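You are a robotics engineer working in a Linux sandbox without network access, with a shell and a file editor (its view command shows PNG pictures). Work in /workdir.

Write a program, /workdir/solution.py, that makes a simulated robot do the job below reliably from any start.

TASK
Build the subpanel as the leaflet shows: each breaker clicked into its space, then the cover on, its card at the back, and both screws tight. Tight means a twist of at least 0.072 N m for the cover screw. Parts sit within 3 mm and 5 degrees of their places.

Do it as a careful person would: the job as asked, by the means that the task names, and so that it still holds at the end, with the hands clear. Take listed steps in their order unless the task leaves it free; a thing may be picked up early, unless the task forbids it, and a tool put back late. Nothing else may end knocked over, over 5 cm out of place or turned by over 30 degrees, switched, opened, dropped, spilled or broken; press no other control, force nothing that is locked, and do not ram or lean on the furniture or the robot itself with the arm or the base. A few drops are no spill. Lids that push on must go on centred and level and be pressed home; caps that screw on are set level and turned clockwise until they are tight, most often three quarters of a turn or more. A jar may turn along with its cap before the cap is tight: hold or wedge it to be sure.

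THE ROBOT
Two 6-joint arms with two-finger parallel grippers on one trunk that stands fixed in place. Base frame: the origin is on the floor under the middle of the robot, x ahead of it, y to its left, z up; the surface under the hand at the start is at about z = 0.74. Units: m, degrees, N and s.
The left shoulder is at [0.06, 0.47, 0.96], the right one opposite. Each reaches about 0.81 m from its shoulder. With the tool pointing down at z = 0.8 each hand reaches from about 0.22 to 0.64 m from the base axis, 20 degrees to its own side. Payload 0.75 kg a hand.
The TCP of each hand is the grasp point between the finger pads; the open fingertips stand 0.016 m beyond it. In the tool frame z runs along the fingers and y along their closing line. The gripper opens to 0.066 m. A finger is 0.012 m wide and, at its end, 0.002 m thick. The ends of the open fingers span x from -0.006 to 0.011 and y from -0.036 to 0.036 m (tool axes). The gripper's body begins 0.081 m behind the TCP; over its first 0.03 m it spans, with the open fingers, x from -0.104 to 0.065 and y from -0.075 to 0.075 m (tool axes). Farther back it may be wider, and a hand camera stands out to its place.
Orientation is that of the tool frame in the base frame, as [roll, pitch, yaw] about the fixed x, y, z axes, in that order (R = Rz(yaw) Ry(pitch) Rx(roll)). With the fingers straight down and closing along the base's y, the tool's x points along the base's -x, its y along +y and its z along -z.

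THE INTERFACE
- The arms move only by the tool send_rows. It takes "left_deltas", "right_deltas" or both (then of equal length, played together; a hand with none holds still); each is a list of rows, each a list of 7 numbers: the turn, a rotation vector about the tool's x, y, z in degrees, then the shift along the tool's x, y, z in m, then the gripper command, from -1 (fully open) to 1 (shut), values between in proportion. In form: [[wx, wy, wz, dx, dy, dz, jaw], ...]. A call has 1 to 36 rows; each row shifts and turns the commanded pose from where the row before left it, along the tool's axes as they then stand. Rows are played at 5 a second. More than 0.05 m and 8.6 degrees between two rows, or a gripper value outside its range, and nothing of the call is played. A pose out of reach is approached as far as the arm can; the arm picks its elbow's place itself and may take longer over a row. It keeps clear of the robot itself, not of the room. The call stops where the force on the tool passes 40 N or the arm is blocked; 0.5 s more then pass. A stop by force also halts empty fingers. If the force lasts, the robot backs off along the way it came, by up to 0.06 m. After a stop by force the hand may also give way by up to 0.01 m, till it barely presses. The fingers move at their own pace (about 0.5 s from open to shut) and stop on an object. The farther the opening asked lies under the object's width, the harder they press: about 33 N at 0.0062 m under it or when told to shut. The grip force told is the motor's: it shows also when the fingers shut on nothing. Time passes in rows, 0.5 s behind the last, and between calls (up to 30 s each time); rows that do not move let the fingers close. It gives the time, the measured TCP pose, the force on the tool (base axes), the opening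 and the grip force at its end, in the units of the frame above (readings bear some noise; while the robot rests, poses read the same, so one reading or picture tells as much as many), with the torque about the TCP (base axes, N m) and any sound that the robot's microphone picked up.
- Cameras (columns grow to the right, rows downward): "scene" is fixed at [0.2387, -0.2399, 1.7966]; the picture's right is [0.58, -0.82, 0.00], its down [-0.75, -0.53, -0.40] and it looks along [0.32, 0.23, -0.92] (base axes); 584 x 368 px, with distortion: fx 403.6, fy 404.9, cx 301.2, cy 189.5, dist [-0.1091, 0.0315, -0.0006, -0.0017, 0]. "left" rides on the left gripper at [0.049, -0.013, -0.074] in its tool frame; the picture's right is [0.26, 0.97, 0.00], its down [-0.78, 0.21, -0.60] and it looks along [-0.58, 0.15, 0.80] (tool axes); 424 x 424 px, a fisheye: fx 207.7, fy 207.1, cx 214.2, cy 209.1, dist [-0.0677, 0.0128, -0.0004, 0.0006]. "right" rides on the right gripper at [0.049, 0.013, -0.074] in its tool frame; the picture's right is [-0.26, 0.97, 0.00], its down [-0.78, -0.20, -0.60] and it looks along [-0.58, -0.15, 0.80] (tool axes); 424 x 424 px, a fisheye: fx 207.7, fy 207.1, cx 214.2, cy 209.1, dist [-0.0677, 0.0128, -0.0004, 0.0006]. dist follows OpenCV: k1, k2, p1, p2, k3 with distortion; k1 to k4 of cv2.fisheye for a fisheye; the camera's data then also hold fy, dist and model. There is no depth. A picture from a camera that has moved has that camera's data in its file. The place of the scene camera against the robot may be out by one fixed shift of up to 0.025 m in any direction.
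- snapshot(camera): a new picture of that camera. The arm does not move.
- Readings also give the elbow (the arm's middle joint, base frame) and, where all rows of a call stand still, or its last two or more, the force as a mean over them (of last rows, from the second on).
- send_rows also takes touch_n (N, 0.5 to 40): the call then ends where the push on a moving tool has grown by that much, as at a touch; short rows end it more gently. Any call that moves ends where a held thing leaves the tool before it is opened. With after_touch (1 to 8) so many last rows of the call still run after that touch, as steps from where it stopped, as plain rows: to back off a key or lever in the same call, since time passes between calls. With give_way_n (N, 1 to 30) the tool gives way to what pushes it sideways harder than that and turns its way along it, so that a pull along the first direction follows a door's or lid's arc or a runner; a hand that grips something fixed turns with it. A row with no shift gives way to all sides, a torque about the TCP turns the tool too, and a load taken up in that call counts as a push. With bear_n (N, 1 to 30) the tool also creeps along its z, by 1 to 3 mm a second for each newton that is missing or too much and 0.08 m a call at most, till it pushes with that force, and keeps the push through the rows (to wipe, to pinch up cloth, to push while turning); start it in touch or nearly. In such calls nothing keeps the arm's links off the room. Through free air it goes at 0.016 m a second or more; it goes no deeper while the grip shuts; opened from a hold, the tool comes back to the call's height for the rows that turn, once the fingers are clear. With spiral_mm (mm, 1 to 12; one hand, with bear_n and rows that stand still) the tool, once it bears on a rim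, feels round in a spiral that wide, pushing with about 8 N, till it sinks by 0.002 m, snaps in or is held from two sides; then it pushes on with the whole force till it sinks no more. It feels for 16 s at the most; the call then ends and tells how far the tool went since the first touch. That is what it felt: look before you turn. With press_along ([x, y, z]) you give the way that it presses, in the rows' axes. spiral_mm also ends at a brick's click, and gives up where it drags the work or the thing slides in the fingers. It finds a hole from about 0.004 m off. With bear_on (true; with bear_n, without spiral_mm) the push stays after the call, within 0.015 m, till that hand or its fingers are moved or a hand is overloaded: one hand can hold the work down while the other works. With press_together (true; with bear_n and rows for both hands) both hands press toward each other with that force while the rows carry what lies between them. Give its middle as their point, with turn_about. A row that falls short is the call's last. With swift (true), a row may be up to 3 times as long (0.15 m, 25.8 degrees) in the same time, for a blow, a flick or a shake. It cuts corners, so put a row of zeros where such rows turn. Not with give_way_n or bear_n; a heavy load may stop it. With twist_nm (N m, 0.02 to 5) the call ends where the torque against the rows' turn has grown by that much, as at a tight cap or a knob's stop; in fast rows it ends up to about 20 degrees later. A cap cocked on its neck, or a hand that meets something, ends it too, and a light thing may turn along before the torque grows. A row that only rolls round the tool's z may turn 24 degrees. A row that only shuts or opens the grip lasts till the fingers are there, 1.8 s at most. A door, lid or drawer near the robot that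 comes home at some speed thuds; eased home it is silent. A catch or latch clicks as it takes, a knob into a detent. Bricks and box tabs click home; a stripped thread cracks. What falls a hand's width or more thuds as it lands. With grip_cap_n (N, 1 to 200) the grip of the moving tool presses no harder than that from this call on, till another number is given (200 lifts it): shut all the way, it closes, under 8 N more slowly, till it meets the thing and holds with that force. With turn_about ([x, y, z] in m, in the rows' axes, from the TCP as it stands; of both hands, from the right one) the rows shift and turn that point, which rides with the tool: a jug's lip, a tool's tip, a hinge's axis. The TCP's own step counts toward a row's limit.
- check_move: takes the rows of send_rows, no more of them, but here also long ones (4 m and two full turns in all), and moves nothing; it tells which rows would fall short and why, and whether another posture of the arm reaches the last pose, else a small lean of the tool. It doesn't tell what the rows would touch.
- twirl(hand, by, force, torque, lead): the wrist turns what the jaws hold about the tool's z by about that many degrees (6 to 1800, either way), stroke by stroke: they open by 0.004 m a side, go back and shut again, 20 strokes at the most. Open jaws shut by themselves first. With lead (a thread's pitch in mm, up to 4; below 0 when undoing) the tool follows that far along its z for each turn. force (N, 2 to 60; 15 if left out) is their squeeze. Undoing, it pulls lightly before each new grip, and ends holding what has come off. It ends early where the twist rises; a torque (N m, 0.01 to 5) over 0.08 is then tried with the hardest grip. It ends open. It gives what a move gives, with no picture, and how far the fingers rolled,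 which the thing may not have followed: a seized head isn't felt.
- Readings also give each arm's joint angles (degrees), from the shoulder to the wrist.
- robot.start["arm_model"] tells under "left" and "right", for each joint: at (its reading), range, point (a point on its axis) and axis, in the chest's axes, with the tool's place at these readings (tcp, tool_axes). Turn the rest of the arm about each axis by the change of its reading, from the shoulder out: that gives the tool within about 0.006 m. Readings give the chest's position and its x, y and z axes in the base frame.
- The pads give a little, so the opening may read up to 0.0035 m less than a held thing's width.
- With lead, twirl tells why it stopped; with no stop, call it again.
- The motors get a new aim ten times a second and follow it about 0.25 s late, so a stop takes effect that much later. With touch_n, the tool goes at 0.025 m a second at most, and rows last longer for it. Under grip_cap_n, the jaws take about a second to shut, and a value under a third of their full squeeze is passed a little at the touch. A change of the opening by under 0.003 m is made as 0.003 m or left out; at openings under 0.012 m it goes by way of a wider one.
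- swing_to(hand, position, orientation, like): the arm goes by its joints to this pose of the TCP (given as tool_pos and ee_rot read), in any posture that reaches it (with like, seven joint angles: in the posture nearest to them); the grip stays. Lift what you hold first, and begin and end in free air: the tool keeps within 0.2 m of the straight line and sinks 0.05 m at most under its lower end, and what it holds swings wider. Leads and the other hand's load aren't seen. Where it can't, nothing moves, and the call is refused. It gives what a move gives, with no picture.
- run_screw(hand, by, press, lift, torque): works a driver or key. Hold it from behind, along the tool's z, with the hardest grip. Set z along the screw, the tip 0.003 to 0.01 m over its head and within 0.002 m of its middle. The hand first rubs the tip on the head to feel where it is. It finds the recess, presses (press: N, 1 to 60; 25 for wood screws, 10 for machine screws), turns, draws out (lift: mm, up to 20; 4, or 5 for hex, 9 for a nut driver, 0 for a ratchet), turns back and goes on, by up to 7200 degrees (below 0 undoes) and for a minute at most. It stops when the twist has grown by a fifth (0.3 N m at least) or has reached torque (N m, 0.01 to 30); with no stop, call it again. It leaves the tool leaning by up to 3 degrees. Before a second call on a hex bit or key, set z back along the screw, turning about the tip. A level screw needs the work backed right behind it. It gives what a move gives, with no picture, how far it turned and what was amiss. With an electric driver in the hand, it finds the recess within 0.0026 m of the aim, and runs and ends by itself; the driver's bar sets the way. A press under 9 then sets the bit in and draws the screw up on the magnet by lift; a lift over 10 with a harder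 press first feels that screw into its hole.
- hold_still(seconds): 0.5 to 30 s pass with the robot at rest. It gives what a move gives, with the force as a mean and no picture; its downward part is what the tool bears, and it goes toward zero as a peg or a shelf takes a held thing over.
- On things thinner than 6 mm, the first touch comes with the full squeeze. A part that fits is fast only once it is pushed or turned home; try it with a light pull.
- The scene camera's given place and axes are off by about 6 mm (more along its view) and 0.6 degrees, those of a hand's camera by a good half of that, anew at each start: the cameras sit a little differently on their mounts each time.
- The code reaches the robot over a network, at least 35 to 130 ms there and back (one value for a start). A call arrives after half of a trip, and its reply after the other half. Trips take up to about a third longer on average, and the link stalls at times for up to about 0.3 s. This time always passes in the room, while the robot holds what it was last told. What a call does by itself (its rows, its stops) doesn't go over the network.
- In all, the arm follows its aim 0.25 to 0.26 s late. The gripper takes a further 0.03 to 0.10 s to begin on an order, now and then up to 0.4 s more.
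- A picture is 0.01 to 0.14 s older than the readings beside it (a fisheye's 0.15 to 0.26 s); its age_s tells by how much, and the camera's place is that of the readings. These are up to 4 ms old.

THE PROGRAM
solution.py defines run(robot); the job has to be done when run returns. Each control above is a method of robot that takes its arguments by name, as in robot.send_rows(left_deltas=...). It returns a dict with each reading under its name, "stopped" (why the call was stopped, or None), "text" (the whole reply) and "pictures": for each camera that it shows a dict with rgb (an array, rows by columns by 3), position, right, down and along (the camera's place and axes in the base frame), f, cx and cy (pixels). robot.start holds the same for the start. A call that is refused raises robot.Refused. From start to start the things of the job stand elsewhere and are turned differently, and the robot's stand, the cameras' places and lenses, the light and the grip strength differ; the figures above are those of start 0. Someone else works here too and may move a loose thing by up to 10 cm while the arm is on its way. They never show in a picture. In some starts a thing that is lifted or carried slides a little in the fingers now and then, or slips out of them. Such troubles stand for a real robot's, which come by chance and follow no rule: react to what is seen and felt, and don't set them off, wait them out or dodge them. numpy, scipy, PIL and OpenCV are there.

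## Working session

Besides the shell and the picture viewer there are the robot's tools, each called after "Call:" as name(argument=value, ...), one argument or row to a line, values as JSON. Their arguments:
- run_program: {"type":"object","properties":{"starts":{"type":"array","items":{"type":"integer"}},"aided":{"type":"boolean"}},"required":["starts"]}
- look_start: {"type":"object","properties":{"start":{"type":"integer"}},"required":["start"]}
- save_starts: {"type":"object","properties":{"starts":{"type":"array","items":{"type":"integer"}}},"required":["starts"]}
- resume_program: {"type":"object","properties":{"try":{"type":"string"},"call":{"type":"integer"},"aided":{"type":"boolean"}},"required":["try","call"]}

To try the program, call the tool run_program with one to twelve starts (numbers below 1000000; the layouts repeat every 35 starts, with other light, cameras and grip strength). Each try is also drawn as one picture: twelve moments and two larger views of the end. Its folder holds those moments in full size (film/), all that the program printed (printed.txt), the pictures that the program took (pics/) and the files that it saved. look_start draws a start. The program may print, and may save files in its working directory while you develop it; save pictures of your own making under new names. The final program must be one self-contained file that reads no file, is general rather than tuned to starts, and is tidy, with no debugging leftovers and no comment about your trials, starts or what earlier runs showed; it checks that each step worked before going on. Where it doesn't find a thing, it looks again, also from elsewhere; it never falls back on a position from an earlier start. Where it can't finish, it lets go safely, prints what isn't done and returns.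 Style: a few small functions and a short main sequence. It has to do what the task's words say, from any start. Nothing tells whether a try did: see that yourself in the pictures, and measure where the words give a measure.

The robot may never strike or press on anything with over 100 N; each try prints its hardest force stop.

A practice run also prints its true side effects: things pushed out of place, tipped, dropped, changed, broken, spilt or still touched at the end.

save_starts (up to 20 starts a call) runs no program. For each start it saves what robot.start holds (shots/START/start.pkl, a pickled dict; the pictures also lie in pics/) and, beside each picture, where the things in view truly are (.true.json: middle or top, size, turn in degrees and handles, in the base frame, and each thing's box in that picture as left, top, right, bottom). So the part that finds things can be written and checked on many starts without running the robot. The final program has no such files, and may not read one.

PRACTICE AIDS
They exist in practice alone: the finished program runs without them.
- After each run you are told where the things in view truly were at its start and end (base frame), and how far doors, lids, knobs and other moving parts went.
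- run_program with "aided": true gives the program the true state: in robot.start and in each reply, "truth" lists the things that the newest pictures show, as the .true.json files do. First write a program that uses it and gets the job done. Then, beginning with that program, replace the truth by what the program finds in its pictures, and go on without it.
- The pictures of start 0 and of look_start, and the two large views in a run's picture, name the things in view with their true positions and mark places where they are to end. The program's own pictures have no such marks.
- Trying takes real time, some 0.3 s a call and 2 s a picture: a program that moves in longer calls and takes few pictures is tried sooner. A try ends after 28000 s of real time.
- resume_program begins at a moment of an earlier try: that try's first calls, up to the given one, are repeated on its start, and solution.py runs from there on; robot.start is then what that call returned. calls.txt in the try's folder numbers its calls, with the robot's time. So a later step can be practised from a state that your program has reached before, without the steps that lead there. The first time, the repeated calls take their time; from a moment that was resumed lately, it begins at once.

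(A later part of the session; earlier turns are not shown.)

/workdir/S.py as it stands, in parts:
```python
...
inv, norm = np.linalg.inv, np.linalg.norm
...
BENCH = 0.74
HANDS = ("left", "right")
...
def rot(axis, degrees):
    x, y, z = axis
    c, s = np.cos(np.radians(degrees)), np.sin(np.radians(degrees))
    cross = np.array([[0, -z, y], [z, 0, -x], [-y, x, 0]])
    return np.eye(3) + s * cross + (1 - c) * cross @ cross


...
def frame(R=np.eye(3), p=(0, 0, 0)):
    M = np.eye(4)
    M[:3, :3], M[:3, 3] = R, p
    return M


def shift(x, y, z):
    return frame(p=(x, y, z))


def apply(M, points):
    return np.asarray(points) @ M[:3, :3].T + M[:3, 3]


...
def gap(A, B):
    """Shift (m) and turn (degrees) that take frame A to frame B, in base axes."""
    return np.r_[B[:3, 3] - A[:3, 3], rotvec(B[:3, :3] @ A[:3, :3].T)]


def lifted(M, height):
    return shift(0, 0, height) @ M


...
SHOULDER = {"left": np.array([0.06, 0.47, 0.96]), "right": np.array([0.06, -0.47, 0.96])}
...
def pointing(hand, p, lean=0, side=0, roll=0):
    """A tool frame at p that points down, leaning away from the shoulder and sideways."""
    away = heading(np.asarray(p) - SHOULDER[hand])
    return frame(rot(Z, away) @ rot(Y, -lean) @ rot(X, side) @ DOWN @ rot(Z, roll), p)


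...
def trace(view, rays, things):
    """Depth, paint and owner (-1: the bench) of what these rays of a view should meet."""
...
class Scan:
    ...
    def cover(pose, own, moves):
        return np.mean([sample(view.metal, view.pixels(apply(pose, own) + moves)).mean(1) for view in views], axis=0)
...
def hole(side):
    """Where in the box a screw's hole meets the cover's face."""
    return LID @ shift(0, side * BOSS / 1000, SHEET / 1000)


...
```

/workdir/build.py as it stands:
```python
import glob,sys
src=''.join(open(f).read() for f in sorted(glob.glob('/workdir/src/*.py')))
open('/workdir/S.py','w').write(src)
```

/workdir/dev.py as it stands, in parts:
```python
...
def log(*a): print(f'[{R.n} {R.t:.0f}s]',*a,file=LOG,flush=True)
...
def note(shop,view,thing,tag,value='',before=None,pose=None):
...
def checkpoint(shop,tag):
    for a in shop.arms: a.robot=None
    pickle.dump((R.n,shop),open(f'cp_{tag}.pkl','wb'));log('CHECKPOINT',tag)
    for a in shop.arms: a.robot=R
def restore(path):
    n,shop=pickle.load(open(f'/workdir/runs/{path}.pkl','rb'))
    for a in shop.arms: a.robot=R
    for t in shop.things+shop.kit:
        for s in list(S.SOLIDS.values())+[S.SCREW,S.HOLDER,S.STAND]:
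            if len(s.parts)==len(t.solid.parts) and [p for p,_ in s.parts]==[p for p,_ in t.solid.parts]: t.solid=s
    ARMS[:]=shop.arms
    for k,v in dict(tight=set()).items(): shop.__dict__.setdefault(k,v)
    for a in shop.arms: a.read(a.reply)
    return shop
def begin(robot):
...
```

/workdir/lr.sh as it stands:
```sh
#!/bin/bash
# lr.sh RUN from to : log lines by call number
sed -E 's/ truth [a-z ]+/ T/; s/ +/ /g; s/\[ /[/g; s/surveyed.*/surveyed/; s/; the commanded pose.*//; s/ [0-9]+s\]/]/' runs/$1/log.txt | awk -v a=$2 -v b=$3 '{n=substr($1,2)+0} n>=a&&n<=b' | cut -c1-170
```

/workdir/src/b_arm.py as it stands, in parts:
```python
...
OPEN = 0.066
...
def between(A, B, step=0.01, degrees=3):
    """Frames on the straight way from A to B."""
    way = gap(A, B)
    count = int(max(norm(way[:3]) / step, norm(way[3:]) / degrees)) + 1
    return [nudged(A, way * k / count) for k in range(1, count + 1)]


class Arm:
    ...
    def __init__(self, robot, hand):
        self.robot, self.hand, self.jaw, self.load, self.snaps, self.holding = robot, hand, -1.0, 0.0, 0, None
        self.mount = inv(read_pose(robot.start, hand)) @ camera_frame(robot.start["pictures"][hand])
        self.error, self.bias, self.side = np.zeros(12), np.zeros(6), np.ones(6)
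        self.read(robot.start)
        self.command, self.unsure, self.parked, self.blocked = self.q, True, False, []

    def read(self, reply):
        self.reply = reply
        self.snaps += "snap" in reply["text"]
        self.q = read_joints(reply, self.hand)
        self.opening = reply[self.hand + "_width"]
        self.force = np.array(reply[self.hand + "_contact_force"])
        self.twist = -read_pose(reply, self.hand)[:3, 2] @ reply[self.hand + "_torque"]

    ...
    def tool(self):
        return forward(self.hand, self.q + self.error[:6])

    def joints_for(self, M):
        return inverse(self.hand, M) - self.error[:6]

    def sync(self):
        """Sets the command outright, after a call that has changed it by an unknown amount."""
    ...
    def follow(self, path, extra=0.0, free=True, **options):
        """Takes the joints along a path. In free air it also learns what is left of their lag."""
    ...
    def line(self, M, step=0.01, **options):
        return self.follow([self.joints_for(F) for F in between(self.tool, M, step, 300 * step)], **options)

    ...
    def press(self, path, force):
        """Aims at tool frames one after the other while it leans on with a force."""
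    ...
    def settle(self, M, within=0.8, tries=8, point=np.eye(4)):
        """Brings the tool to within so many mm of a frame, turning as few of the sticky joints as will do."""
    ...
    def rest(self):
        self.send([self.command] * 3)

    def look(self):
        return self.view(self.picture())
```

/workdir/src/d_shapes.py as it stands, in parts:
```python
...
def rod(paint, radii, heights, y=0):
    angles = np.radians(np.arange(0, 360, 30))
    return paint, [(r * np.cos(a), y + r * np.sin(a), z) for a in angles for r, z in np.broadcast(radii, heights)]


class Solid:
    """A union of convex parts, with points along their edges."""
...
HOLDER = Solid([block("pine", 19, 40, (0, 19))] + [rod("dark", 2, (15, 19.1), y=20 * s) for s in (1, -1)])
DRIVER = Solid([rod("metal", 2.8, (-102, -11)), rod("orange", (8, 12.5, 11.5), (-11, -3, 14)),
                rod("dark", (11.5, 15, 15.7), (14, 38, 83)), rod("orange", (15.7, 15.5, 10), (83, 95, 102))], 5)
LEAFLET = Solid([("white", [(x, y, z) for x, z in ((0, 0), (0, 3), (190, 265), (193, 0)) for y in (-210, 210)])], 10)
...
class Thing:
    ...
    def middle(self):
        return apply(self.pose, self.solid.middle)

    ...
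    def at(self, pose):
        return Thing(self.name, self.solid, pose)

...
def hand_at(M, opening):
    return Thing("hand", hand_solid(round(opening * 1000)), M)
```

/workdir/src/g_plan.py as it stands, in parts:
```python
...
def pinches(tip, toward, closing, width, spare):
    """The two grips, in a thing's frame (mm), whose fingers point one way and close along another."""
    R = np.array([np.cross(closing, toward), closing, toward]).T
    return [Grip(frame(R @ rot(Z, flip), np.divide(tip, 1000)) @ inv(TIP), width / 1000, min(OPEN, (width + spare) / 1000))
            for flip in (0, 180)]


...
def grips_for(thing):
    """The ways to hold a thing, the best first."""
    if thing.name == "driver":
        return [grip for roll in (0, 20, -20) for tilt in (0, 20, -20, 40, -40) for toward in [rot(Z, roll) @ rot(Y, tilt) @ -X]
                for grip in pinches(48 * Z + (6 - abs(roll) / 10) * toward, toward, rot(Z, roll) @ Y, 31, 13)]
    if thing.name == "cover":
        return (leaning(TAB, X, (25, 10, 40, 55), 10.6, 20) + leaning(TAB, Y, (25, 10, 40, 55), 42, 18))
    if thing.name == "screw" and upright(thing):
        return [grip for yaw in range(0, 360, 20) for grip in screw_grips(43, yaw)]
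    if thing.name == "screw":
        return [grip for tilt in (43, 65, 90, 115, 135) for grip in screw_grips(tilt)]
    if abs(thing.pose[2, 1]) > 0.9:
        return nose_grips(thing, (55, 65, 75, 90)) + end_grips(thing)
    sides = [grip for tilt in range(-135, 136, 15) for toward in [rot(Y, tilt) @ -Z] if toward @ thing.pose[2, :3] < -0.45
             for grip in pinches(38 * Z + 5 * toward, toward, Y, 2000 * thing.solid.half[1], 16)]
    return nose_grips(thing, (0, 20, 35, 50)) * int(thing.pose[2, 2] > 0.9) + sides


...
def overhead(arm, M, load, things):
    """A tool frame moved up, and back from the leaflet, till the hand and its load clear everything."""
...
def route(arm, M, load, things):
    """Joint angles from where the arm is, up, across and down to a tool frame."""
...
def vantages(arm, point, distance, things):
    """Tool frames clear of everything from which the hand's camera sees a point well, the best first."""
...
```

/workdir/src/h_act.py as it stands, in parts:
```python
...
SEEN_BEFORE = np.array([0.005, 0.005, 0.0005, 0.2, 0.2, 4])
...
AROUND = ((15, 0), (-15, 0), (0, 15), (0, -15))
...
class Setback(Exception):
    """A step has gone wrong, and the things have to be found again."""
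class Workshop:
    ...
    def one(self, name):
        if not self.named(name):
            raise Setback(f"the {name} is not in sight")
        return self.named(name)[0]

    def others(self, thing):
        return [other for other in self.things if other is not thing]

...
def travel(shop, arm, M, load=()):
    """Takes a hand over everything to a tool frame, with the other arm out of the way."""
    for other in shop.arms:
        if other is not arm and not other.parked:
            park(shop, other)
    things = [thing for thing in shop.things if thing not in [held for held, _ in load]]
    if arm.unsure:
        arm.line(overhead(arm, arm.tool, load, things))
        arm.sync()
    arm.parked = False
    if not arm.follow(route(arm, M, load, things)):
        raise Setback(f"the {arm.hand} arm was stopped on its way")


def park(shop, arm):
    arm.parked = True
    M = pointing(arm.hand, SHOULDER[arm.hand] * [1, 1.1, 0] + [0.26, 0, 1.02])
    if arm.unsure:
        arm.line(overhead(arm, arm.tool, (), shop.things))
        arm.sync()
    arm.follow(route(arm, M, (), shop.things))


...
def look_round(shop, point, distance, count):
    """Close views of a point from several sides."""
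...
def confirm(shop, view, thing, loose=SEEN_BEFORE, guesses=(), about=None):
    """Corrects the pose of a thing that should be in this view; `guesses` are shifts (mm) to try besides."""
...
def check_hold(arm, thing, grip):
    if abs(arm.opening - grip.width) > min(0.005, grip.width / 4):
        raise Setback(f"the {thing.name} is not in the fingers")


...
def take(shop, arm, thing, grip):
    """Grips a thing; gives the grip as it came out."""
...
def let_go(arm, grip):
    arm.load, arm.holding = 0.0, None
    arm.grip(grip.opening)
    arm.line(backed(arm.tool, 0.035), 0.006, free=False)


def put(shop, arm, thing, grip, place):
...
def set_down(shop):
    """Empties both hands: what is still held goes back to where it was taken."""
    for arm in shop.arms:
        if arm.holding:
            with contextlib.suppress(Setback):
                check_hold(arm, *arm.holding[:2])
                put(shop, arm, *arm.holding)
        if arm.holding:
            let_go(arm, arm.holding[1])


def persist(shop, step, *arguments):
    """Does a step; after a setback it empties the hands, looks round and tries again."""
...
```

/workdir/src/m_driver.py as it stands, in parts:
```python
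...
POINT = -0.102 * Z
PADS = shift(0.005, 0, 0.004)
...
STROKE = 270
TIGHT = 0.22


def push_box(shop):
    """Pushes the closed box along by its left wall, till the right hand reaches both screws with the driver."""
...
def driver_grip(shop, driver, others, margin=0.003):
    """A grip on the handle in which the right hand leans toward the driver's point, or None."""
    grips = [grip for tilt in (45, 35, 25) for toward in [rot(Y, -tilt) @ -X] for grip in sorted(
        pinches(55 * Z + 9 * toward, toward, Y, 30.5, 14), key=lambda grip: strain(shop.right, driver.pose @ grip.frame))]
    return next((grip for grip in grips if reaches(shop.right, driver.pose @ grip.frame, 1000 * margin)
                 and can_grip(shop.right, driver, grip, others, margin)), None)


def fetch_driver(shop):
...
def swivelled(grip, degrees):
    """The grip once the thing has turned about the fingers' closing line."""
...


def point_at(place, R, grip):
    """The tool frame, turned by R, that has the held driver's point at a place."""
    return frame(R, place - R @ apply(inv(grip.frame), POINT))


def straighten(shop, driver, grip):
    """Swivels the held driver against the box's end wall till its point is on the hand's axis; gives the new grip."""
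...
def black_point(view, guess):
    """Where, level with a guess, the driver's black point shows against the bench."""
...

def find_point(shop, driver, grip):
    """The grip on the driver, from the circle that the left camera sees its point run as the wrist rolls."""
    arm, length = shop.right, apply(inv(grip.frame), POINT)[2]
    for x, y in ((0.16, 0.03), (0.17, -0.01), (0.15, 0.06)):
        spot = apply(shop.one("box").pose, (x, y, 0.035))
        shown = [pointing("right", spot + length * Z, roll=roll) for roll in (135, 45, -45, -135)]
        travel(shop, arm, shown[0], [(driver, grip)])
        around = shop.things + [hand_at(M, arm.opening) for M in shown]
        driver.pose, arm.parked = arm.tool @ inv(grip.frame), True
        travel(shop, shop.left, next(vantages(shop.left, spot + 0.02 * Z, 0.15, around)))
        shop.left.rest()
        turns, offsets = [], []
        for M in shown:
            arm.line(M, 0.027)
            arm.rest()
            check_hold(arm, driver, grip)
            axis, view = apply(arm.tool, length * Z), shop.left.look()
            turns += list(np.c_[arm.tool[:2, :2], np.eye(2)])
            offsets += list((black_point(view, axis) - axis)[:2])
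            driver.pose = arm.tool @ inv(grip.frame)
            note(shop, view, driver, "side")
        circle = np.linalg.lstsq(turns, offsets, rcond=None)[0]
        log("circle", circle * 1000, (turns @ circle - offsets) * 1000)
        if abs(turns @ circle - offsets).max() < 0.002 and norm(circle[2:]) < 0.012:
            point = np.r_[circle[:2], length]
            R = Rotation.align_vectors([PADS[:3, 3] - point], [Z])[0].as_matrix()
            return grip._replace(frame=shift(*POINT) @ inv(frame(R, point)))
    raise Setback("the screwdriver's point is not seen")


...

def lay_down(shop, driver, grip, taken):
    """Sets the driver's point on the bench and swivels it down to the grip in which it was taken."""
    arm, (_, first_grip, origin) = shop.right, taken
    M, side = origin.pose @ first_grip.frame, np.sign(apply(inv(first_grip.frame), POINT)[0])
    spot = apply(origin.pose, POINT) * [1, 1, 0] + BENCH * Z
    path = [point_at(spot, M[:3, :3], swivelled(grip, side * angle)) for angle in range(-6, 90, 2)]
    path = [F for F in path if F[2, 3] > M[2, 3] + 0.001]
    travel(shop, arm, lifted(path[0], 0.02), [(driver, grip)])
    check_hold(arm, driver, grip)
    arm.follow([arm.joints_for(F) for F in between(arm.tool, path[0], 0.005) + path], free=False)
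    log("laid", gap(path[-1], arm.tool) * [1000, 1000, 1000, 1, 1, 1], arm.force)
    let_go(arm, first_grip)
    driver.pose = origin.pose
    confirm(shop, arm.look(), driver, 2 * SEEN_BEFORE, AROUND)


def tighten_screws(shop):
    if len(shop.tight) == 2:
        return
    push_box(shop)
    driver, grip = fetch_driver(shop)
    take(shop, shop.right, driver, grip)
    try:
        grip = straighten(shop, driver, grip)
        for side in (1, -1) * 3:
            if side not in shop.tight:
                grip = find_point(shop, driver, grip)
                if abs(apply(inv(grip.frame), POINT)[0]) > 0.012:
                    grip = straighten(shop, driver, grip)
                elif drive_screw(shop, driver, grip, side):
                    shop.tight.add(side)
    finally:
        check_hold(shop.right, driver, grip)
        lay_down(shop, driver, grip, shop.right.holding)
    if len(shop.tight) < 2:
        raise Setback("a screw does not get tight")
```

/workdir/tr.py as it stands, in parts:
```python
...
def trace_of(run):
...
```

```bash
cd /workdir; python3 - <<'E'
import re
def sub(f,a,b,c=1):
    s=open(f).read(); assert s.count(a)>=1,(f,a); open(f,'w').write(s.replace(a,b) if c==0 else s.replace(a,b,c))
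sub('src/d_shapes.py','''DRIVER = Solid([rod("metal", 2.8, (-102, -11)), rod("orange", (8, 12.5, 11.5), (-11, -3, 14)),
                rod("dark", (11.5, 15, 15.7), (14, 38, 83)), rod("orange", (15.7, 15.5, 10), (83, 95, 102))], 5)''',
'''DRIVER = Solid([rod("metal", 2.9, (-102, -5)), rod("orange", (10, 12.8, 12.2), (-5, 0, 19.5)),
                rod("dark", (12.2, 15.1, 16.2, 16.3), (19.5, 36, 52, 85)), rod("orange", (16.3, 14.8, 8), (85, 96, 102))], 5)''')
sub('src/g_plan.py','pinches(48 * Z + (6 - abs(roll) / 10) * toward, toward, rot(Z, roll) @ Y, 31, 13)','pinches(60 * Z + (6 - abs(roll) / 10) * toward, toward, rot(Z, roll) @ Y, 32, 13)')
sub('src/b_arm.py','self.command, self.unsure, self.parked, self.blocked = self.q, True, False, []','self.command, self.unsure, self.parked, self.blocked, self.carried = self.q, True, False, [], ()')
sub('src/h_act.py','''    things = [thing for thing in shop.things if thing not in [held for held, _ in load]]
    if arm.unsure:
        arm.line(overhead(arm, arm.tool, load, things))
        arm.sync()
    arm.parked = False
    if not arm.follow(route(arm, M, load, things)):
        raise Setback(f"the {arm.hand} arm was stopped on its way")


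def park(shop, arm):
    arm.parked = True
    M = pointing(arm.hand, SHOULDER[arm.hand] * [1, 1.1, 0] + [0.26, 0, 1.02])
    if arm.unsure:
        arm.line(overhead(arm, arm.tool, (), shop.things))
        arm.sync()
    arm.follow(route(arm, M, (), shop.things))
''','''    arm.parked, arm.carried = False, load
    if not cross(shop, arm, M):
        raise Setback(f"the {arm.hand} arm was stopped on its way")


def cross(shop, arm, M):
    things = [thing for thing in shop.things if thing not in [held for held, _ in arm.carried]]
    if arm.unsure:
        arm.line(overhead(arm, arm.tool, arm.carried, things))
        arm.sync()
    return arm.follow(route(arm, M, arm.carried, things))


def park(shop, arm):
    arm.parked = True
    M = pointing(arm.hand, SHOULDER[arm.hand] * [1, 1.1, 0] + [0.26, 0, 1.02])
    cross(shop, arm, overhead(arm, M, arm.carried, []))
''')
sub('src/h_act.py','    arm.load, arm.holding = 0.0, None\n','    arm.load, arm.holding, arm.carried = 0.0, None, ()\n')
sub('dev.py',"    for a in shop.arms: a.read(a.reply)\n","    for a in shop.arms: a.read(a.reply);a.__dict__.setdefault('carried',())\n")
s=open('src/m_driver.py').read()
a=s.index('def find_point');b=s.index('def lay_down')
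new='''def watch_point(shop, driver, grip, spot):
    """The circle that the left camera sees the driver's point run as the wrist rolls: its radius and its height."""
    arm, length = shop.right, apply(inv(grip.frame), POINT)[2]
    shown = [pointing("right", spot + length * Z, roll=roll) for roll in (135, 45, -45, -135)]
    around = shop.others(driver) + [hand_at(M, arm.opening) for M in shown]
    M = next((M for M in vantages(shop.left, spot + 0.02 * Z, 0.15, around) if hand_at(M, OPEN).middle[1] > spot[1] + 0.06), None)
    if M is None:
        return None
    travel(shop, shop.left, M)
    shop.left.parked = True
    travel(shop, arm, shown[0], [(driver, grip)])
    turns, offsets = [], []
    for M in shown:
        arm.line(M, 0.027)
        arm.rest()
        axis, view = apply(arm.tool, length * Z), shop.left.look()
        turns += list(np.c_[arm.tool[:2, :2], np.eye(2)])
        offsets += list((black_point(view, axis) - axis)[:2])
        note(shop, view, driver.at(arm.tool @ inv(grip.frame)), "side")
    park(shop, arm)
    park(shop, shop.left)
    check_hold(arm, driver, grip)
    circle, sight_line = np.linalg.lstsq(turns, offsets, rcond=None)[0], axis - view.camera[:3, 3]
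    longer = circle[2:] @ sight_line[:2] * sight_line[2] / (sight_line[:2] @ sight_line[:2])
    log("circle", circle * 1000, (turns @ circle - offsets) * 1000, "length", length * 1000, longer * 1000, sight_line, arm.opening)
    return np.r_[circle[:2], length + longer] if abs(turns @ circle - offsets).max() < 0.002 else None


def find_point(shop, driver, grip):
    """The grip on the driver, with its point measured and near the hand's axis."""
    for x, y in ((0.16, 0.03), (0.17, -0.01), (0.15, 0.06)) * 2:
        if abs(apply(inv(grip.frame), POINT)[0]) > 0.012:
            grip = straighten(shop, driver, grip)
        before, point = apply(inv(grip.frame), POINT), watch_point(shop, driver, grip, apply(shop.one("box").pose, (x, y, 0.035)))
        if point is not None:
            R = Rotation.align_vectors([PADS[:3, 3] - point], [Z])[0].as_matrix()
            grip = grip._replace(frame=shift(*POINT) @ inv(frame(R, point)))
            if abs(point[0]) < 0.012 and abs(point - before)[2] < 0.006:
                return grip
    raise Setback("the screwdriver's point is not seen")


class Driving:
    """The held driver upright over a screw's hole; heights are its point's over the cover."""

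    def __init__(self, shop, driver, grip, side):
        self.arm, self.driver, self.grip = shop.right, driver, grip
        self.point, self.place = inv(grip.frame) @ shift(*POINT), shop.one("box").pose @ hole(side)
        self.first = min(range(0, 360, 3), key=lambda yaw: abs(self.arm.joints_for(self.over(yaw, 0.02))[5] + STROKE / 2))
        travel(shop, self.arm, self.over(self.first, 0.035), [(driver, grip)])
        driver.pose = self.arm.tool @ inv(grip.frame)
        confirm(shop, self.arm.look(), shop.one("box"))
        self.place = shop.one("box").pose @ hole(side)

    def over(self, yaw, height, offset=(0, 0)):
        return self.place @ frame(rot(Z, yaw), (*offset, height)) @ inv(self.point)

    @property
    def height(self):
        return (self.arm.tool @ self.point)[2, 3] - self.place[2, 3]

    def turn(self, yaw, by, offset):
        """Turns the driver clockwise while it bears on the screw."""
        steps = np.linspace(yaw, yaw - by, int(abs(by) / 7.6) + 2)[1:]
        self.arm.press([self.over(step, self.height - 0.001, offset) for step in steps], -5 * Z)
        check_hold(self.arm, self.driver, self.grip)
        return yaw - by

    def stroke(self, offset, expected):
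        """Sets the point in, turns and draws it out; gives the height at which it ended and whether the screw got tight."""
        arm, yaw, hover = self.arm, self.first, self.over(self.first, expected + 0.007, offset)
        arm.line(hover, 0.004)
        arm.settle(hover, 0.6, 6, self.point)
        a, T = gap(hover @ self.point, arm.tool @ self.point)[:3] * 1000, []
        arm.line(self.over(yaw, expected - 0.003, offset), 0.002, free=False)
        b = gap(self.over(yaw, 0, offset) @ self.point, arm.tool @ self.point)[:3] * 1000
        twists = [0.0, 0.0]
        while yaw > self.first - STROKE - 25 * (twists[-1] > 0.08) and min(twists[-2:]) < TIGHT:
            yaw = self.turn(yaw, 30 if twists[-1] < 0.08 else 5, offset)
            twists.append(arm.twist)
            T.append(f"{self.first - yaw}:{arm.twist:.2f}/{self.height * 1000:.1f}")
            if yaw < self.first - 100 and self.height > expected + 0.002 and twists[-1] < 0.08:
                break
        height = self.height
        for _ in range(4):
            yaw = self.turn(yaw, -2.5, offset) if arm.twist > 0.09 else yaw
        log("stroke", np.multiply(offset, 1000), a.round(1), b.round(1), *T, "unwound", yaw - self.first, round(arm.twist, 2), arm.opening)
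        arm.line(self.over(yaw, 0.018, offset), 0.003, free=False)
        arm.follow([arm.joints_for(self.over(step, 0.018, offset)) for step in np.linspace(yaw, self.first, int(self.first - yaw) // 8)])
        return height, min(twists[-2:]) > TIGHT


def drive_screw(shop, driver, grip, side):
    """Runs a screw down stroke by stroke, aiming a little aside whenever the point has not sunk with it."""
    work, expected, misses = Driving(shop, driver, grip, side), 0.0075, 0
    for _ in range(24):
        height, tight = work.stroke(AIMS[misses], expected)
        if tight:
            return True
        if height < expected:
            expected = min(expected, height + 0.0009) - 0.0003
        else:
            misses += 1
        if misses == len(AIMS) or height < -0.003:
            break
    return False


'''
s=s[:a]+new+s[b:]
s=s.replace('TIGHT = 0.22\n','TIGHT = 0.22\nAIMS = np.array([(0, 0), (0, 2), (0, -2), (2, 0), (-2, 0), (0, 0)]) / 1000\n')
s=s.replace('pinches(55 * Z + 9 * toward, toward, Y, 30.5, 14)','pinches(76 * Z + 9 * toward, toward, Y, 32, 14)')
a=s.index('        grip = straighten(shop, driver, grip)\n        for side')
b=s.index('    finally:')
s=s[:a]+'''        for side in (1, -1) * 3:
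            if side not in shop.tight:
                grip = find_point(shop, driver, grip)
                if drive_screw(shop, driver, grip, side):
                    shop.tight.add(side)
'''+s[b:]
open('src/m_driver.py','w').write(s)
E
python3 build.py; python3 -c "import S"
```

```text
(no output)
```

Call:
resume_program(
  try="035_start9",
  call=1097,
  aided=true,
)

```text
start 9: the program ran to its end; ended at 2306 s after 41 calls; force stops 0; side effects: none; picture: runs/042_start9/film.png
truly, at the start (base frame, m): panel cover middle [0.72, 0.277, 0.756], turned 103.0 degrees; double breaker middle [0.613, -0.316, 0.765], turned 175.0 degrees; single breaker middle [0.465, 0.123, 0.752], turned 179.0 degrees; single breaker middle [0.307, -0.146, 0.752], turned 20.0 degrees; single breaker middle [0.552, 0.222, 0.782], turned -81.0 degrees; single breaker middle [0.317, -0.344, 0.752], turned 9.0 degrees; single breaker middle [0.357, 0.271, 0.752], turned 122.0 degrees; single breaker middle [0.364, -0.507, 0.752], turned -15.0 degrees; cover screw middle [0.503, -0.297, 0.743], turned -96.0 degrees; panel screwdriver middle [0.403, -0.065, 0.755], turned -94.0 degrees; subpanel box middle [0.57, -0.1, 0.777], turned -90.0 degrees
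truly, at the end (base frame, m): panel cover middle [0.318, -0.172, 0.821], turned -93.0 degrees; double breaker middle [0.322, -0.095, 0.794], turned -93.0 degrees; single breaker middle [0.314, -0.26, 0.794], turned -93.0 degrees; single breaker middle [0.319, -0.159, 0.794], turned -93.0 degrees; single breaker middle [0.318, -0.184, 0.794], turned -93.0 degrees; single breaker middle [0.32, -0.133, 0.794], turned -93.0 degrees; single breaker middle [0.315, -0.235, 0.794], turned -93.0 degrees; single breaker middle [0.316, -0.21, 0.794], turned -93.0 degrees; cover screw middle [0.312, -0.293, 0.814], turned -138.0 degrees; panel screwdriver middle [0.44, -0.252, 0.755], turned 93.0 degrees; cover screw holder middle [0.6, -0.43, 0.749], turned -90.0 degrees
EXC Setback('the driver is not in the fingers')
calls 41 t 2306 cpu 3
```

```bash
cd /workdir; ./lr.sh 042_start9 0 100 | tail -40
```

```text
[4] pushed [12.4613 12.949 -8.5263 1.7637 -0.7991 0.931 ] [-2.8 21.4 2.9]
[8] confirm box 0.6503 [1. 1.4 0.5 0. 0.3 1. ] v0 T[-0.3 -1.2 -11.5] tilt 0
[11] confirm driver 0.3949 [-2.1 -0.5 0. -0.2 -0.2 1.2] v1 T[-1.5 -2.1 0.3] tilt 0
[18] taken driver 0.0325 [0.7 -0.6 -1.4 -0.2 -0.7 -0.1]
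[27] side driver v2 T[2.1 5.4 -2.2] tilt 87
[30] side driver v3 T[-7.1 -0.9 -2.4] tilt 87
[31] !! send_rows stopped in row 14 (right hand): the held thing left the tool
[33] side driver v4 T[-41.8 -102.4 -124.9] tilt 22
[36] side driver v5 T[-39.4 -100.8 -117.4] tilt 22
[41] Traceback (most recent call last):
 File "/workdir/S.py", line 2033, in tighten_screws
 grip = find_point(shop, driver, grip)
 File "/workdir/S.py", line 1933, in find_point
 before, point = apply(inv(grip.frame), POINT), watch_point(shop, driver, grip, apply(shop.one("box").pose, (x, y, 0.035)))
 ~~~~~~~~~~~^^^^^^^^^^^^^^^^^^^^^^^^^^^^^^^^^^^^^^^^^^^^^^^^^^^^^^^^^^^^^^^^
 File "/workdir/S.py", line 1921, in watch_point
 check_hold(arm, driver, grip)
 ~~~~~~~~~~^^^^^^^^^^^^^^^^^^^
 File "/workdir/S.py", line 1249, in check_hold
 raise Setback(f"the {thing.name} is not in the fingers")
S.Setback: the driver is not in the fingers

During handling of the above exception, another exception occurred:

Traceback (most recent call last):
 File "/workdir/dev.py", line 60, in run
 try: f(begin(robot))
 ~^^^^^^^^^^^^^^
 File "solution.py", line 7, in run
 tighten_screws(shop)
 ~~~~~~~~~~~~~~^^^^^^
 File "/workdir/S.py", line 2037, in tighten_screws
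 check_hold(shop.right, driver, grip)
 ~~~~~~~~~~^^^^^^^^^^^^^^^^^^^^^^^^^^
 File "/workdir/S.py", line 1249, in check_hold
 raise Setback(f"the {thing.name} is not in the fingers")
S.Setback: the driver is not in the fingers
```

View /workdir/runs/042_start9/film.png

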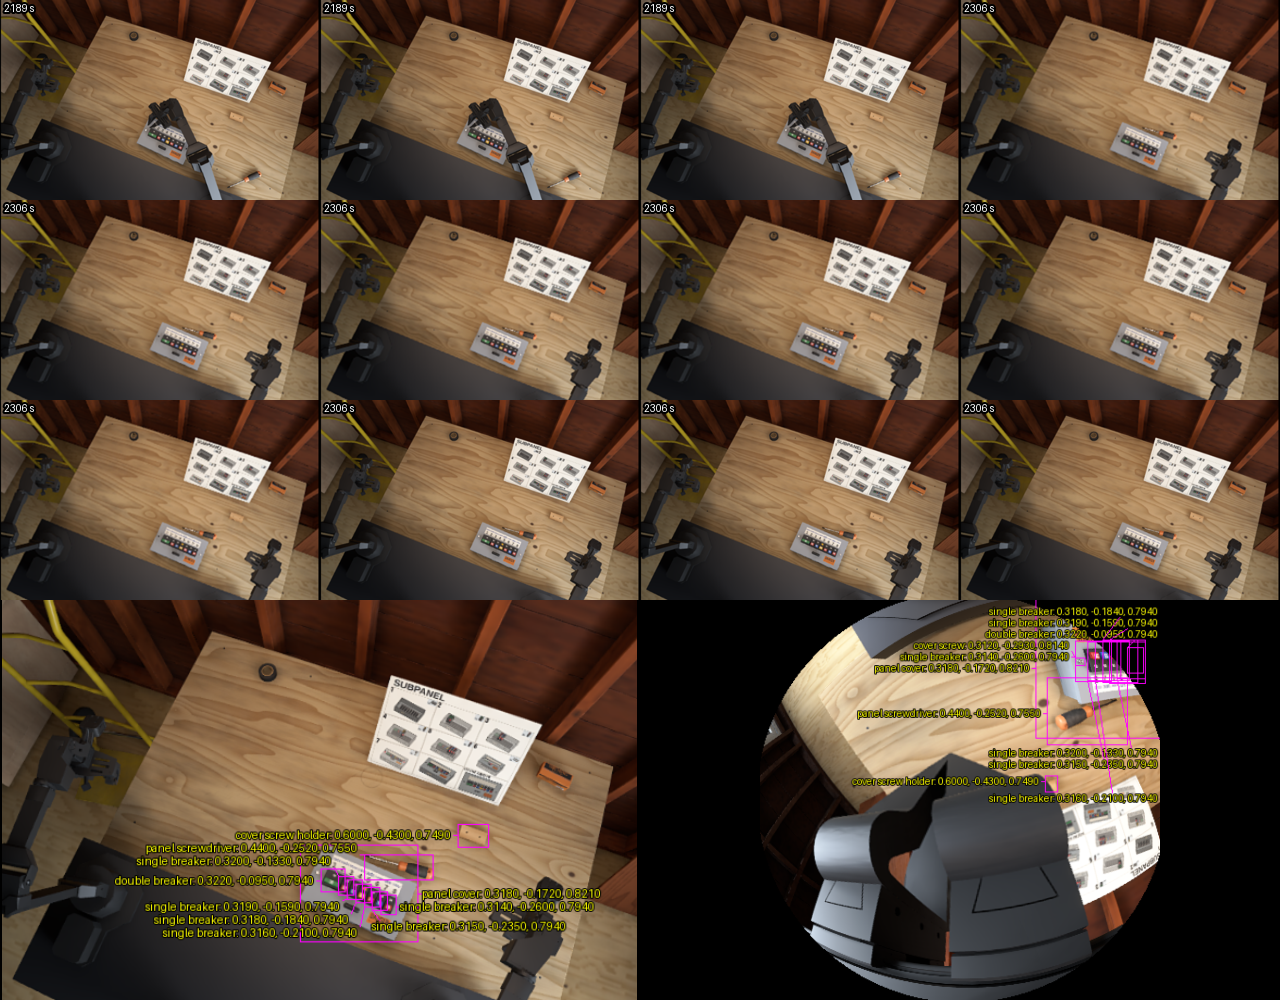

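```bash
cd /workdir; for r in 10 9 14; do echo == $r; grep -E "CHECKPOINT|SETBACK|left the tool" runs/035_start$r/log.txt | cut -c1-110| tail -12; tail -n 22 runs/035_start$r/log.txt | cut -c1-140 | grep -v -E "^\s|Trace" | tail -8; done; grep -c "left the tool" runs/03[3-5]*/log.txt | tr '\n' ' '
```

```text
== 10
[974 1916s] stroke [ 0.1 -0.5 -1.6] [-0.1 -0.8 -1.6] 0.0076 136 True [-0.7 -2.9  2.2] 0.0 23.4 0.08 0.03 stopp
[1000 1958s] CHECKPOINT tight-1
[1076 2150s] SETBACK the screw is not in its hole
[1193 2391s] SETBACK the screw is not in its hole
[1301 2605s]    !! send_rows stopped in row 11 (left hand): the held thing left the tool; the commanded pose i
[1301 2605s] stroke [ 0.7 -1.   0.6] [-0.2 -1.   0.3] 0.0076 80 True [-5.9 -2.8 -0.2] 0.0 25.8 -0.07 -0.04 sto
[1316 2636s]    !! send_rows stopped in row 25 (left hand): the held thing left the tool; the commanded pose i
[1316 2636s] stroke [-0.2 -0.8  1.4] [-0.2 -0.8  1.3] 0.0076 197 True [ 4.3  4.3 -0.1] 0.0 23.8 -0.01 0.0 stop
[1322 2657s]    !! send_rows stopped in row 30 (left hand): the held thing left the tool; the commanded pose i
[1322 2657s] stroke [0.6 0.5 0.4] [0.4 0.4 0.3] 0.0076 239 True [4.4 2.2 0.9] 0.0 25.8 -0.01 0.05 stopped in r
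[1332 2675s] SETBACK the screw is not in its hole
[1430 2863s] SETBACK the screw is not in its hole
[1411 2814s] surveyed ('box', array([ 0.324, -0.076,  0.788])) ('leaflet', array([ 0.854, -0.155,  0.875])) ('driver', array([ 0.275, -0.57 
[1415 2843s] confirm box 0.6769 [-0.5 -1.1 -0.5 -0.5 -0.1  0. ] v160 truth subpanel box [ -0.5  -1.7 -10.3] tilt 0
[1419 2848s] confirm box 0.6565 [ 0.1 -0.2 -0.1 -0.  -0.   0. ] v161 truth subpanel box [ -0.5  -1.5 -10.2] tilt 0
[1422 2852s]    !! send_rows stopped in row 3 (left hand): the torque grew by the amount asked; the commanded pose is now the measured one
[1422 2852s] stroke [ 0.2 -0.6 -0. ] [ 0.5 -0.7 -0.2] 0.0076 9 True [ 0.8 -0.6 -0.1] 0.0073 32.4 0.02 -0.08 stopped in row 3 (left hand): th
[1430 2863s] SETBACK the screw is not in its hole
S.Setback: the screw is not in its hole

== 9
[706 1396s] CHECKPOINT b8
[979 1958s] CHECKPOINT cover
[1038 2067s] CHECKPOINT in-1
[1097 2189s] CHECKPOINT in1
[1178 2404s]    !! send_rows stopped in row 24 (right hand): the held thing left the tool; the commanded pose 
[1178 2404s] stroke [ 0.5 -0.2  0.4] [0.8 0.  0.7] 0.0076 190 True [ 0.4 -0.9  1.9] 0.0 22.3 -0.03 -0.02 stopp
[1203 2459s]    !! send_rows stopped in row 20 (right hand): the held thing left the tool; the commanded pose 
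[1203 2459s] stroke [-0.6 -0.7 -1.8] [-0.5 -0.2 -1.6] 0.0078 156 True [-4.5 -1.7 -1.3] 0.0 22.0 0.01 0.05 stop
[1241 2525s] SETBACK the screw does not get tight
[1330 2705s] SETBACK the screw is not in its hole
[1425 2902s] SETBACK the screw is not in its hole
[1523 3096s] SETBACK the screw is not in its hole
[1503 3038s] surveyed ('box', array([ 0.326, -0.082,  0.788])) ('leaflet', array([ 0.812, -0.269,  0.875])) ('driver', array([ 0.275, -0.572
[1508 3075s] confirm box 0.6922 [-0.5 -0.4 -0.   0.1 -0.4 -0.2] v173 truth subpanel box [  1.6  -0.1 -11. ] tilt 0
[1510 3078s] confirm box 0.5816 [-0.  -0.  -0.2 -0.1  0.  -0.1] v174 truth subpanel box [  1.6  -0.2 -10.8] tilt 0
[1516 3086s]    !! send_rows stopped in row 6 (right hand): the torque grew by the amount asked; the commanded pose is now the measured one
[1516 3086s] stroke [-0.3  0.4 -1.5] [-0.3  0.4 -1.6] 0.0078 36 True [-0.6  1.5 -1.2] 0.0071 32.3 0.0 -0.03 stopped in row 6 (right hand): t
[1523 3096s] SETBACK the screw is not in its hole
S.Setback: the screw is not in its hole

== 14
[1832 3513s] SETBACK the screw is not in its hole
[1934 3709s] SETBACK the screw is not in its hole
[2034 3901s] SETBACK the screw is not in its hole
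[2134 4087s]    !! send_rows stopped in row 11 (left hand): the held thing left the tool; the commanded pose i
[2134 4087s] stroke [-1.4  0.2 -2.7] [-0.9 -0.1 -2.6] 0.0077 84 True [-7.7  0.2 -2.7] 0.0 21.7 0.05 -0.04 stop
[2151 4117s]    !! send_rows stopped in row 21 (left hand): the held thing left the tool; the commanded pose i
[2151 4117s] stroke [-0.1  2.  -3.9] [ 0.3  1.6 -3.7] 0.0077 165 True [ 0.5  7.5 -2.6] 0.0 21.7 0.03 0.01 stop
[2159 4132s]    !! send_rows stopped in row 8 (left hand): the held thing left the tool; the commanded pose is
[2159 4132s] stroke [-0.8 -0.4 -2.3] [-0.6 -0.7 -2.1] 0.0074 58 True [-5.5 -2.1 -2. ] 0.0 23.0 -0.05 0.01 stop
[2176 4158s]    !! send_rows stopped in row 11 (left hand): the held thing left the tool; the commanded pose i
[2176 4158s] stroke [-0.4  1.6 -0.1] [ 1.2  1.8 -0.6] 0.0074 86 True [-4.2  0.8 -0.2] 0.0 20.8 0.08 -0.05 stop
[2184 4170s] SETBACK the screw is not in its hole
[2167 4145s]    !! send_rows stopped in row 7 (left hand): the torque grew by the amount asked; the commanded pose is now the measured one
[2167 4145s] stroke [ 1.7  3.1 -3.7] [ 1.9  2.8 -3.7] 0.0077 49 True [ 3.9  1.6 -2.9] 0.0072 30.2 0.0 -0.04 stopped in row 7 (left hand): th
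[2170 4148s] confirm box 0.593 [-0.7  1.1 -0.2 -0.  -0.1  0.3] v214 truth subpanel box [  7.9   1.2 -11.1] tilt 0
[2176 4158s]    !! send_rows stopped in row 11 (left hand): the held thing left the tool; the commanded pose is now the measured one
[2176 4158s] stroke [-0.4  1.6 -0.1] [ 1.2  1.8 -0.6] 0.0074 86 True [-4.2  0.8 -0.2] 0.0 20.8 0.08 -0.05 stopped in row 11 (left hand): the
[2184 4170s] SETBACK the screw is not in its hole
S.Setback: the screw is not in its hole

runs/033_start24/log.txt:0 runs/033_start25/log.txt:0 runs/033_start26/log.txt:0 runs/033_start27/log.txt:0 runs/033_start28/log.txt:0 runs/033_start29/log.txt:1 runs/033_start3/log.txt:0 runs/033_start30/log.txt:0 runs/033_start31/log.txt:0 runs/033_start32/log.txt:0 runs/033_start33/log.txt:0 runs/033_start34/log.txt:0 runs/034_start0/log.txt:4 runs/034_start1/log.txt:2 runs/034_start10/log.txt:0 runs/034_start12/log.txt:0 runs/034_start16/log.txt:0 runs/034_start3/log.txt:2 runs/034_start5/log.txt:0 runs/034_start7/log.txt:3 runs/035_start10/log.txt:10 runs/035_start12/log.txt:1 runs/035_start14/log.txt:10 runs/035_start19/log.txt:2 runs/035_start2/log.txt:2 runs/035_start21/log.txt:0 runs/035_start5/log.txt:0 runs/035_start9/log.txt:5 
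```

```bash
cd /workdir; cat tr.py; sed -n '/^def twirl\|^def tighten\|^def stroke\|^def run_down/,$p' v/old_l_screws.py | head -90
```

```text
from S import *
import pickle,re,glob
np.set_printoptions(precision=3,suppress=True,linewidth=200)
def trace_of(run):
    f=open(f'/workdir/runs/{run}/trace.pk','rb');T=[]
    while True:
        try:T.append(pickle.load(f))
        except EOFError:return T
def rows_frames(e):
    n,k,a,r,cmd=e
    hand='left' if 'left_deltas' in a else 'right'
    if not cmd: return hand,None
    M=forward(hand,dict(cmd)[hand]);F=[]
    for row in a[hand+'_deltas']:
        M=M@frame(turn(row[:3]),row[3:6]);F.append(M)
    return hand,F
def stroke(arm, M):
    """Grips a screw's head, turns it clockwise and lets go; gives the angle turned till the twist was reached, if it was."""
    arm.line(M, 0.02)
    arm.settle(M, 0.8, 3)
    start, roll = arm.q[5], np.eye(6)[5]
    a = gap(M, arm.tool)
    if abs(arm.grip(0) - 0.0075) > 0.002:
        arm.grip(NARROW)
        raise Setback("the screw is not in its hole")
    b, w, t0 = gap(M, arm.tool), arm.opening, arm.reply[arm.hand + "_torque"]
    tight = not arm.send([arm.command + roll * angle for angle in range(40, STROKE + 1, 40)], twist_nm=0.09)
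    log("stroke", (a[:3] * 1000).round(1), (b[:3] * 1000).round(1), w, round(arm.q[5] - start), tight, (gap(M, arm.tool)[:3] * 1000).round(1), arm.opening, arm.reply[arm.hand + "_grip_force"], t0[2], arm.reply[arm.hand + "_torque"][2], (arm.reply["stopped"] or "")[:150])
    arm.grip(NARROW)
    return arm.q[5] - start if tight else None


def tighten_screw(shop, side):
    arm, box = shop.left if side > 0 else shop.right, shop.one("box")

    def over(height):
        return pointing(arm.hand, (box.pose @ hole(side))[:3, 3] + (0.0175 + height) * Z, roll=-STROKE / 2)
    arm.grip(NARROW)
    travel(shop, arm, over(0.03))
    confirm(shop, arm.look(), box)
    advance(arm, over(0.014))
    arm.settle(over(0.014), 1, 3)
    stops = 0
    for count in range(16):
        if count % 3 == 0:
            confirm(shop, arm.look(), box)
        turned = stroke(arm, over(0))
        arm.follow([arm.q - np.eye(6)[5] * angle for angle in np.linspace(0, arm.q[5] - arm.joints_for(over(0))[5], 8)[1:]])
        stops = stops + 1 if turned is not None and turned < 60 else 0
        if stops == 3:
            break
    arm.line(over(0.04))
    note(shop, arm.look(), Thing("screw", SCREW, box.pose @ hole(side) @ shift(0, 0, -0.0185)), "tight")
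    if stops < 3:
        raise Setback("the screw does not get tight")
```

```bash
cd /workdir; cat > t_f.py <<'E'
from tr import *
import os
for run in sorted(glob.glob('runs/03[1-5]*')+glob.glob('runs/04[0-2]*')):
    run=run[5:]
    if not os.path.exists(f'runs/{run}/trace.pk'): continue
    try:T=trace_of(run)
    except Exception as e: continue
    held={};out=[];n=0;tot=0
    for e in T:
        c,k,a,r,cmd=e
        for h in HANDS:
            if k=='send_rows' and h+'_deltas' in a:
                jaw=a[h+'_deltas'][-1][6];p=np.array(r[h+'_tool_pos'])
                if h in held:
                    held[h][2]+=norm(p-held[h][3]);held[h][3]=p
                if jaw>0.99 and r[h+'_width']>0.005 and h not in held: held[h]=[r['t'],r[h+'_width'],0,p];n+=1
                elif h in held and 'left the tool' in (r['stopped'] or ''):
                    t0,w,d,_=held.pop(h)
                    if not(w<0.009 and d<0.02 and 'twist_nm' in a): out.append(f"#{n} w{w*1e3:.0f} {r['t']-t0:.0f}s {d*100:.0f}cm z{p[2]:.2f}")
                elif jaw<0.99 and h in held: tot+=r['t']-held.pop(h)[0]
    print(run,n,round(tot),out)
E
python3 t_f.py
```

```text
032_start0 0 0 []
033_start24 3 47 []
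033_start25 3 44 []
033_start26 3 53 []
033_start27 3 42 []
033_start28 3 49 []
033_start29 8 112 ['#7 w43 18s 45cm z0.85']
033_start3 3 46 []
033_start30 3 37 []
033_start31 6 90 []
033_start32 5 88 []
033_start33 4 60 []
033_start34 3 42 []
034_start0 23 352 ['#1 w32 2s 8cm z0.84', '#3 w59 2s 9cm z0.88', '#9 w43 3s 16cm z0.94', '#22 w43 87s 91cm z0.92']
034_start1 21 547 ['#13 w44 2s 8cm z0.84', '#14 w44 2s 9cm z0.84']
034_start10 28 611 []
034_start12 20 516 []
034_start16 25 528 []
034_start3 24 453 ['#7 w43 8s 10cm z0.88', '#24 w12 74s 57cm z0.86']
034_start5 24 558 []
034_start7 27 497 ['#2 w43 2s 11cm z0.86', '#19 w43 2s 12cm z0.94', '#26 w12 15s 88cm z0.83']
035_start10 64 858 []
035_start12 22 495 ['#14 w43 2s 13cm z0.94']
035_start14 63 1017 []
035_start19 23 529 ['#5 w43 2s 11cm z0.89', '#20 w12 2s 13cm z0.90']
035_start2 16 282 ['#7 w43 4s 20cm z0.94', '#16 w43 18s 40cm z0.87']
035_start21 24 484 []
035_start5 24 488 []
035_start9 49 732 ['#7 w43 4s 19cm z0.94']
040_start10 1 0 ['#1 w31 294s 46cm z0.97']
041_start9 1 0 []
042_start9 1 0 ['#1 w32 44s 101cm z0.96']
```

```bash
cd /workdir; cat > ed.py <<'E'
def sub(f,a,b,c=1):
    f='/workdir/src/'+f if '/' not in f and f[1]=='_' else f
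    s=open(f).read(); assert s.count(a)>=1,(f,a); assert c==0 or s.count(a)==1,(f,a,s.count(a)); open(f,'w').write(s.replace(a,b))
def span(f,a,b,new):
    """replace from a up to (not including) b; b=None: to the end"""
    f='/workdir/src/'+f; s=open(f).read(); i=s.index(a); j=len(s) if b is None else s.index(b,i+1); open(f,'w').write(s[:i]+new+s[j:])
E
python3 - <<'E'
from ed import *
sub('b_arm.py','self.command, self.unsure, self.parked, self.blocked, self.carried = self.q, True, False, [], ()','self.command, self.unsure, self.parked, self.blocked = self.q, True, False, []\n        self.carried, self.swivelled = (), False')
sub('h_act.py','arm.load, arm.holding, arm.carried = 0.0, None, ()','arm.load, arm.holding, arm.carried, arm.swivelled = 0.0, None, (), False')
sub('h_act.py','                put(shop, arm, *arm.holding)','                (lay_down if arm.swivelled else put)(shop, arm, *arm.holding)')
sub('dev.py',"a.__dict__.setdefault('carried',())","a.__dict__.setdefault('carried',());a.__dict__.setdefault('swivelled',False)")
sub('m_driver.py','''    check_hold(arm, driver, grip)
    path = between(''','''    check_hold(arm, driver, grip)
    arm.carried, arm.swivelled = [(driver, grips[-1])], True
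    path = between(''')
sub('m_driver.py','''        arm.rest()
        axis, view''','''        arm.rest()
        check_hold(arm, driver, grip)
        axis, view''')
sub('m_driver.py','''    park(shop, shop.left)
    check_hold(arm, driver, grip)
''','''    park(shop, shop.left)
''')
sub('m_driver.py','''    travel(shop, shop.left, M)
    shop.left.parked = True
    travel(shop, arm, shown[0], [(driver, grip)])
''','''    travel(shop, shop.left, M)
    shop.left.parked = True
    travel(shop, arm, shown[0], [(driver, grip)])
''')
span('m_driver.py','def lay_down',None,'''def lay_down(shop, arm, driver, grip, place):
    """Sets the swivelled driver's point on the bench and lowers the hand till the grip is as it was at first."""
    M, side, now = place.pose @ grip.frame, np.sign(apply(inv(grip.frame), POINT)[0]), arm.carried[0][1]
    spot = apply(place.pose, POINT) * [1, 1, 0] + BENCH * Z
    path = [point_at(spot, M[:3, :3], swivelled(now, side * angle)) for angle in range(-6, 90, 2)]
    path = [F for F in path if F[2, 3] > M[2, 3] + 0.001]
    travel(shop, arm, lifted(path[0], 0.02), arm.carried)
    check_hold(arm, driver, grip)
    arm.follow([arm.joints_for(F) for F in between(arm.tool, path[0], 0.005) + path], free=False)
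    log("laid", gap(path[-1], arm.tool) * [1000, 1000, 1000, 1, 1, 1], arm.force)
    let_go(arm, grip)
    driver.pose = place.pose
    confirm(shop, arm.look(), driver, 2 * SEEN_BEFORE, AROUND)


def tighten_screws(shop):
    push_box(shop)
    driver, grip = fetch_driver(shop)
    take(shop, shop.right, driver, grip)
    for side in (1, -1) * 3:
        if side not in shop.tight:
            grip = find_point(shop, driver, grip)
            if drive_screw(shop, driver, grip, side):
                shop.tight.add(side)
    if len(shop.tight) < 2:
        raise Setback("a screw does not get tight")
    set_down(shop)
''')
sub('h_act.py','''    for arm in shop.arms:
        if arm.holding:
            with''','''    for arm in shop.arms:
        arm.parked = False
    for arm in shop.arms:
        if arm.holding:
            with''')
E
cat > solution.py <<'E'
import sys; sys.path.insert(0,'/workdir')
from dev import *
import dev,os
@guarded
def run(robot):
    shop=restore('035_start'+os.getcwd().split('start')[-1]+'/cp_in1')
    persist(shop,tighten_screws)
    checkpoint(shop,'tight')
    for a in shop.arms: park(shop,a)
    for v in look_round(shop,shop.one('box').middle,.2,2): note(shop,v,shop.one('box'),'end')
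E
python3 build.py; python3 -c "import S"
```

```text
(no output)
```

Call:
resume_program(
  try="035_start9",
  call=1097,
  aided=true,
)

```text
start 9: the program ran to its end; ended at 3796 s after 729 calls; force stops 0; side effects: none; picture: runs/043_start9/film.png
truly, at the start (base frame, m): panel cover middle [0.72, 0.277, 0.756], turned 103.0 degrees; double breaker middle [0.613, -0.316, 0.765], turned 175.0 degrees; single breaker middle [0.465, 0.123, 0.752], turned 179.0 degrees; single breaker middle [0.307, -0.146, 0.752], turned 20.0 degrees; single breaker middle [0.552, 0.222, 0.782], turned -81.0 degrees; single breaker middle [0.317, -0.344, 0.752], turned 9.0 degrees; single breaker middle [0.357, 0.271, 0.752], turned 122.0 degrees; single breaker middle [0.364, -0.507, 0.752], turned -15.0 degrees; cover screw middle [0.503, -0.297, 0.743], turned -96.0 degrees; panel screwdriver middle [0.403, -0.065, 0.755], turned -94.0 degrees; subpanel box middle [0.57, -0.1, 0.777], turned -90.0 degrees
truly, at the end (base frame, m): panel cover middle [0.318, -0.173, 0.821], turned -93.0 degrees; double breaker middle [0.322, -0.096, 0.794], turned -93.0 degrees; single breaker middle [0.313, -0.261, 0.794], turned -93.0 degrees; single breaker middle [0.319, -0.159, 0.794], turned -93.0 degrees; single breaker middle [0.317, -0.184, 0.794], turned -93.0 degrees; single breaker middle [0.32, -0.134, 0.794], turned -93.0 degrees; single breaker middle [0.315, -0.235, 0.794], turned -93.0 degrees; single breaker middle [0.316, -0.21, 0.794], turned -93.0 degrees; cover screw middle [0.312, -0.294, 0.813], turned -143.0 degrees; electrical tape roll middle [0.89, 0.35, 0.75], turned -90.0 degrees; cover screw holder middle [0.6,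 -0.43, 0.749], turned -90.0 degrees; subpanel box middle [0.318, -0.172, 0.777], turned -93.0 degrees
setback: the driver is not in the fingers
setback: the driver is not in the fingers
setback: the driver is not in sight
setback: the driver is not in sight
EXC Setback('the driver is not in sight')
calls 729 t 3796 cpu 65
```

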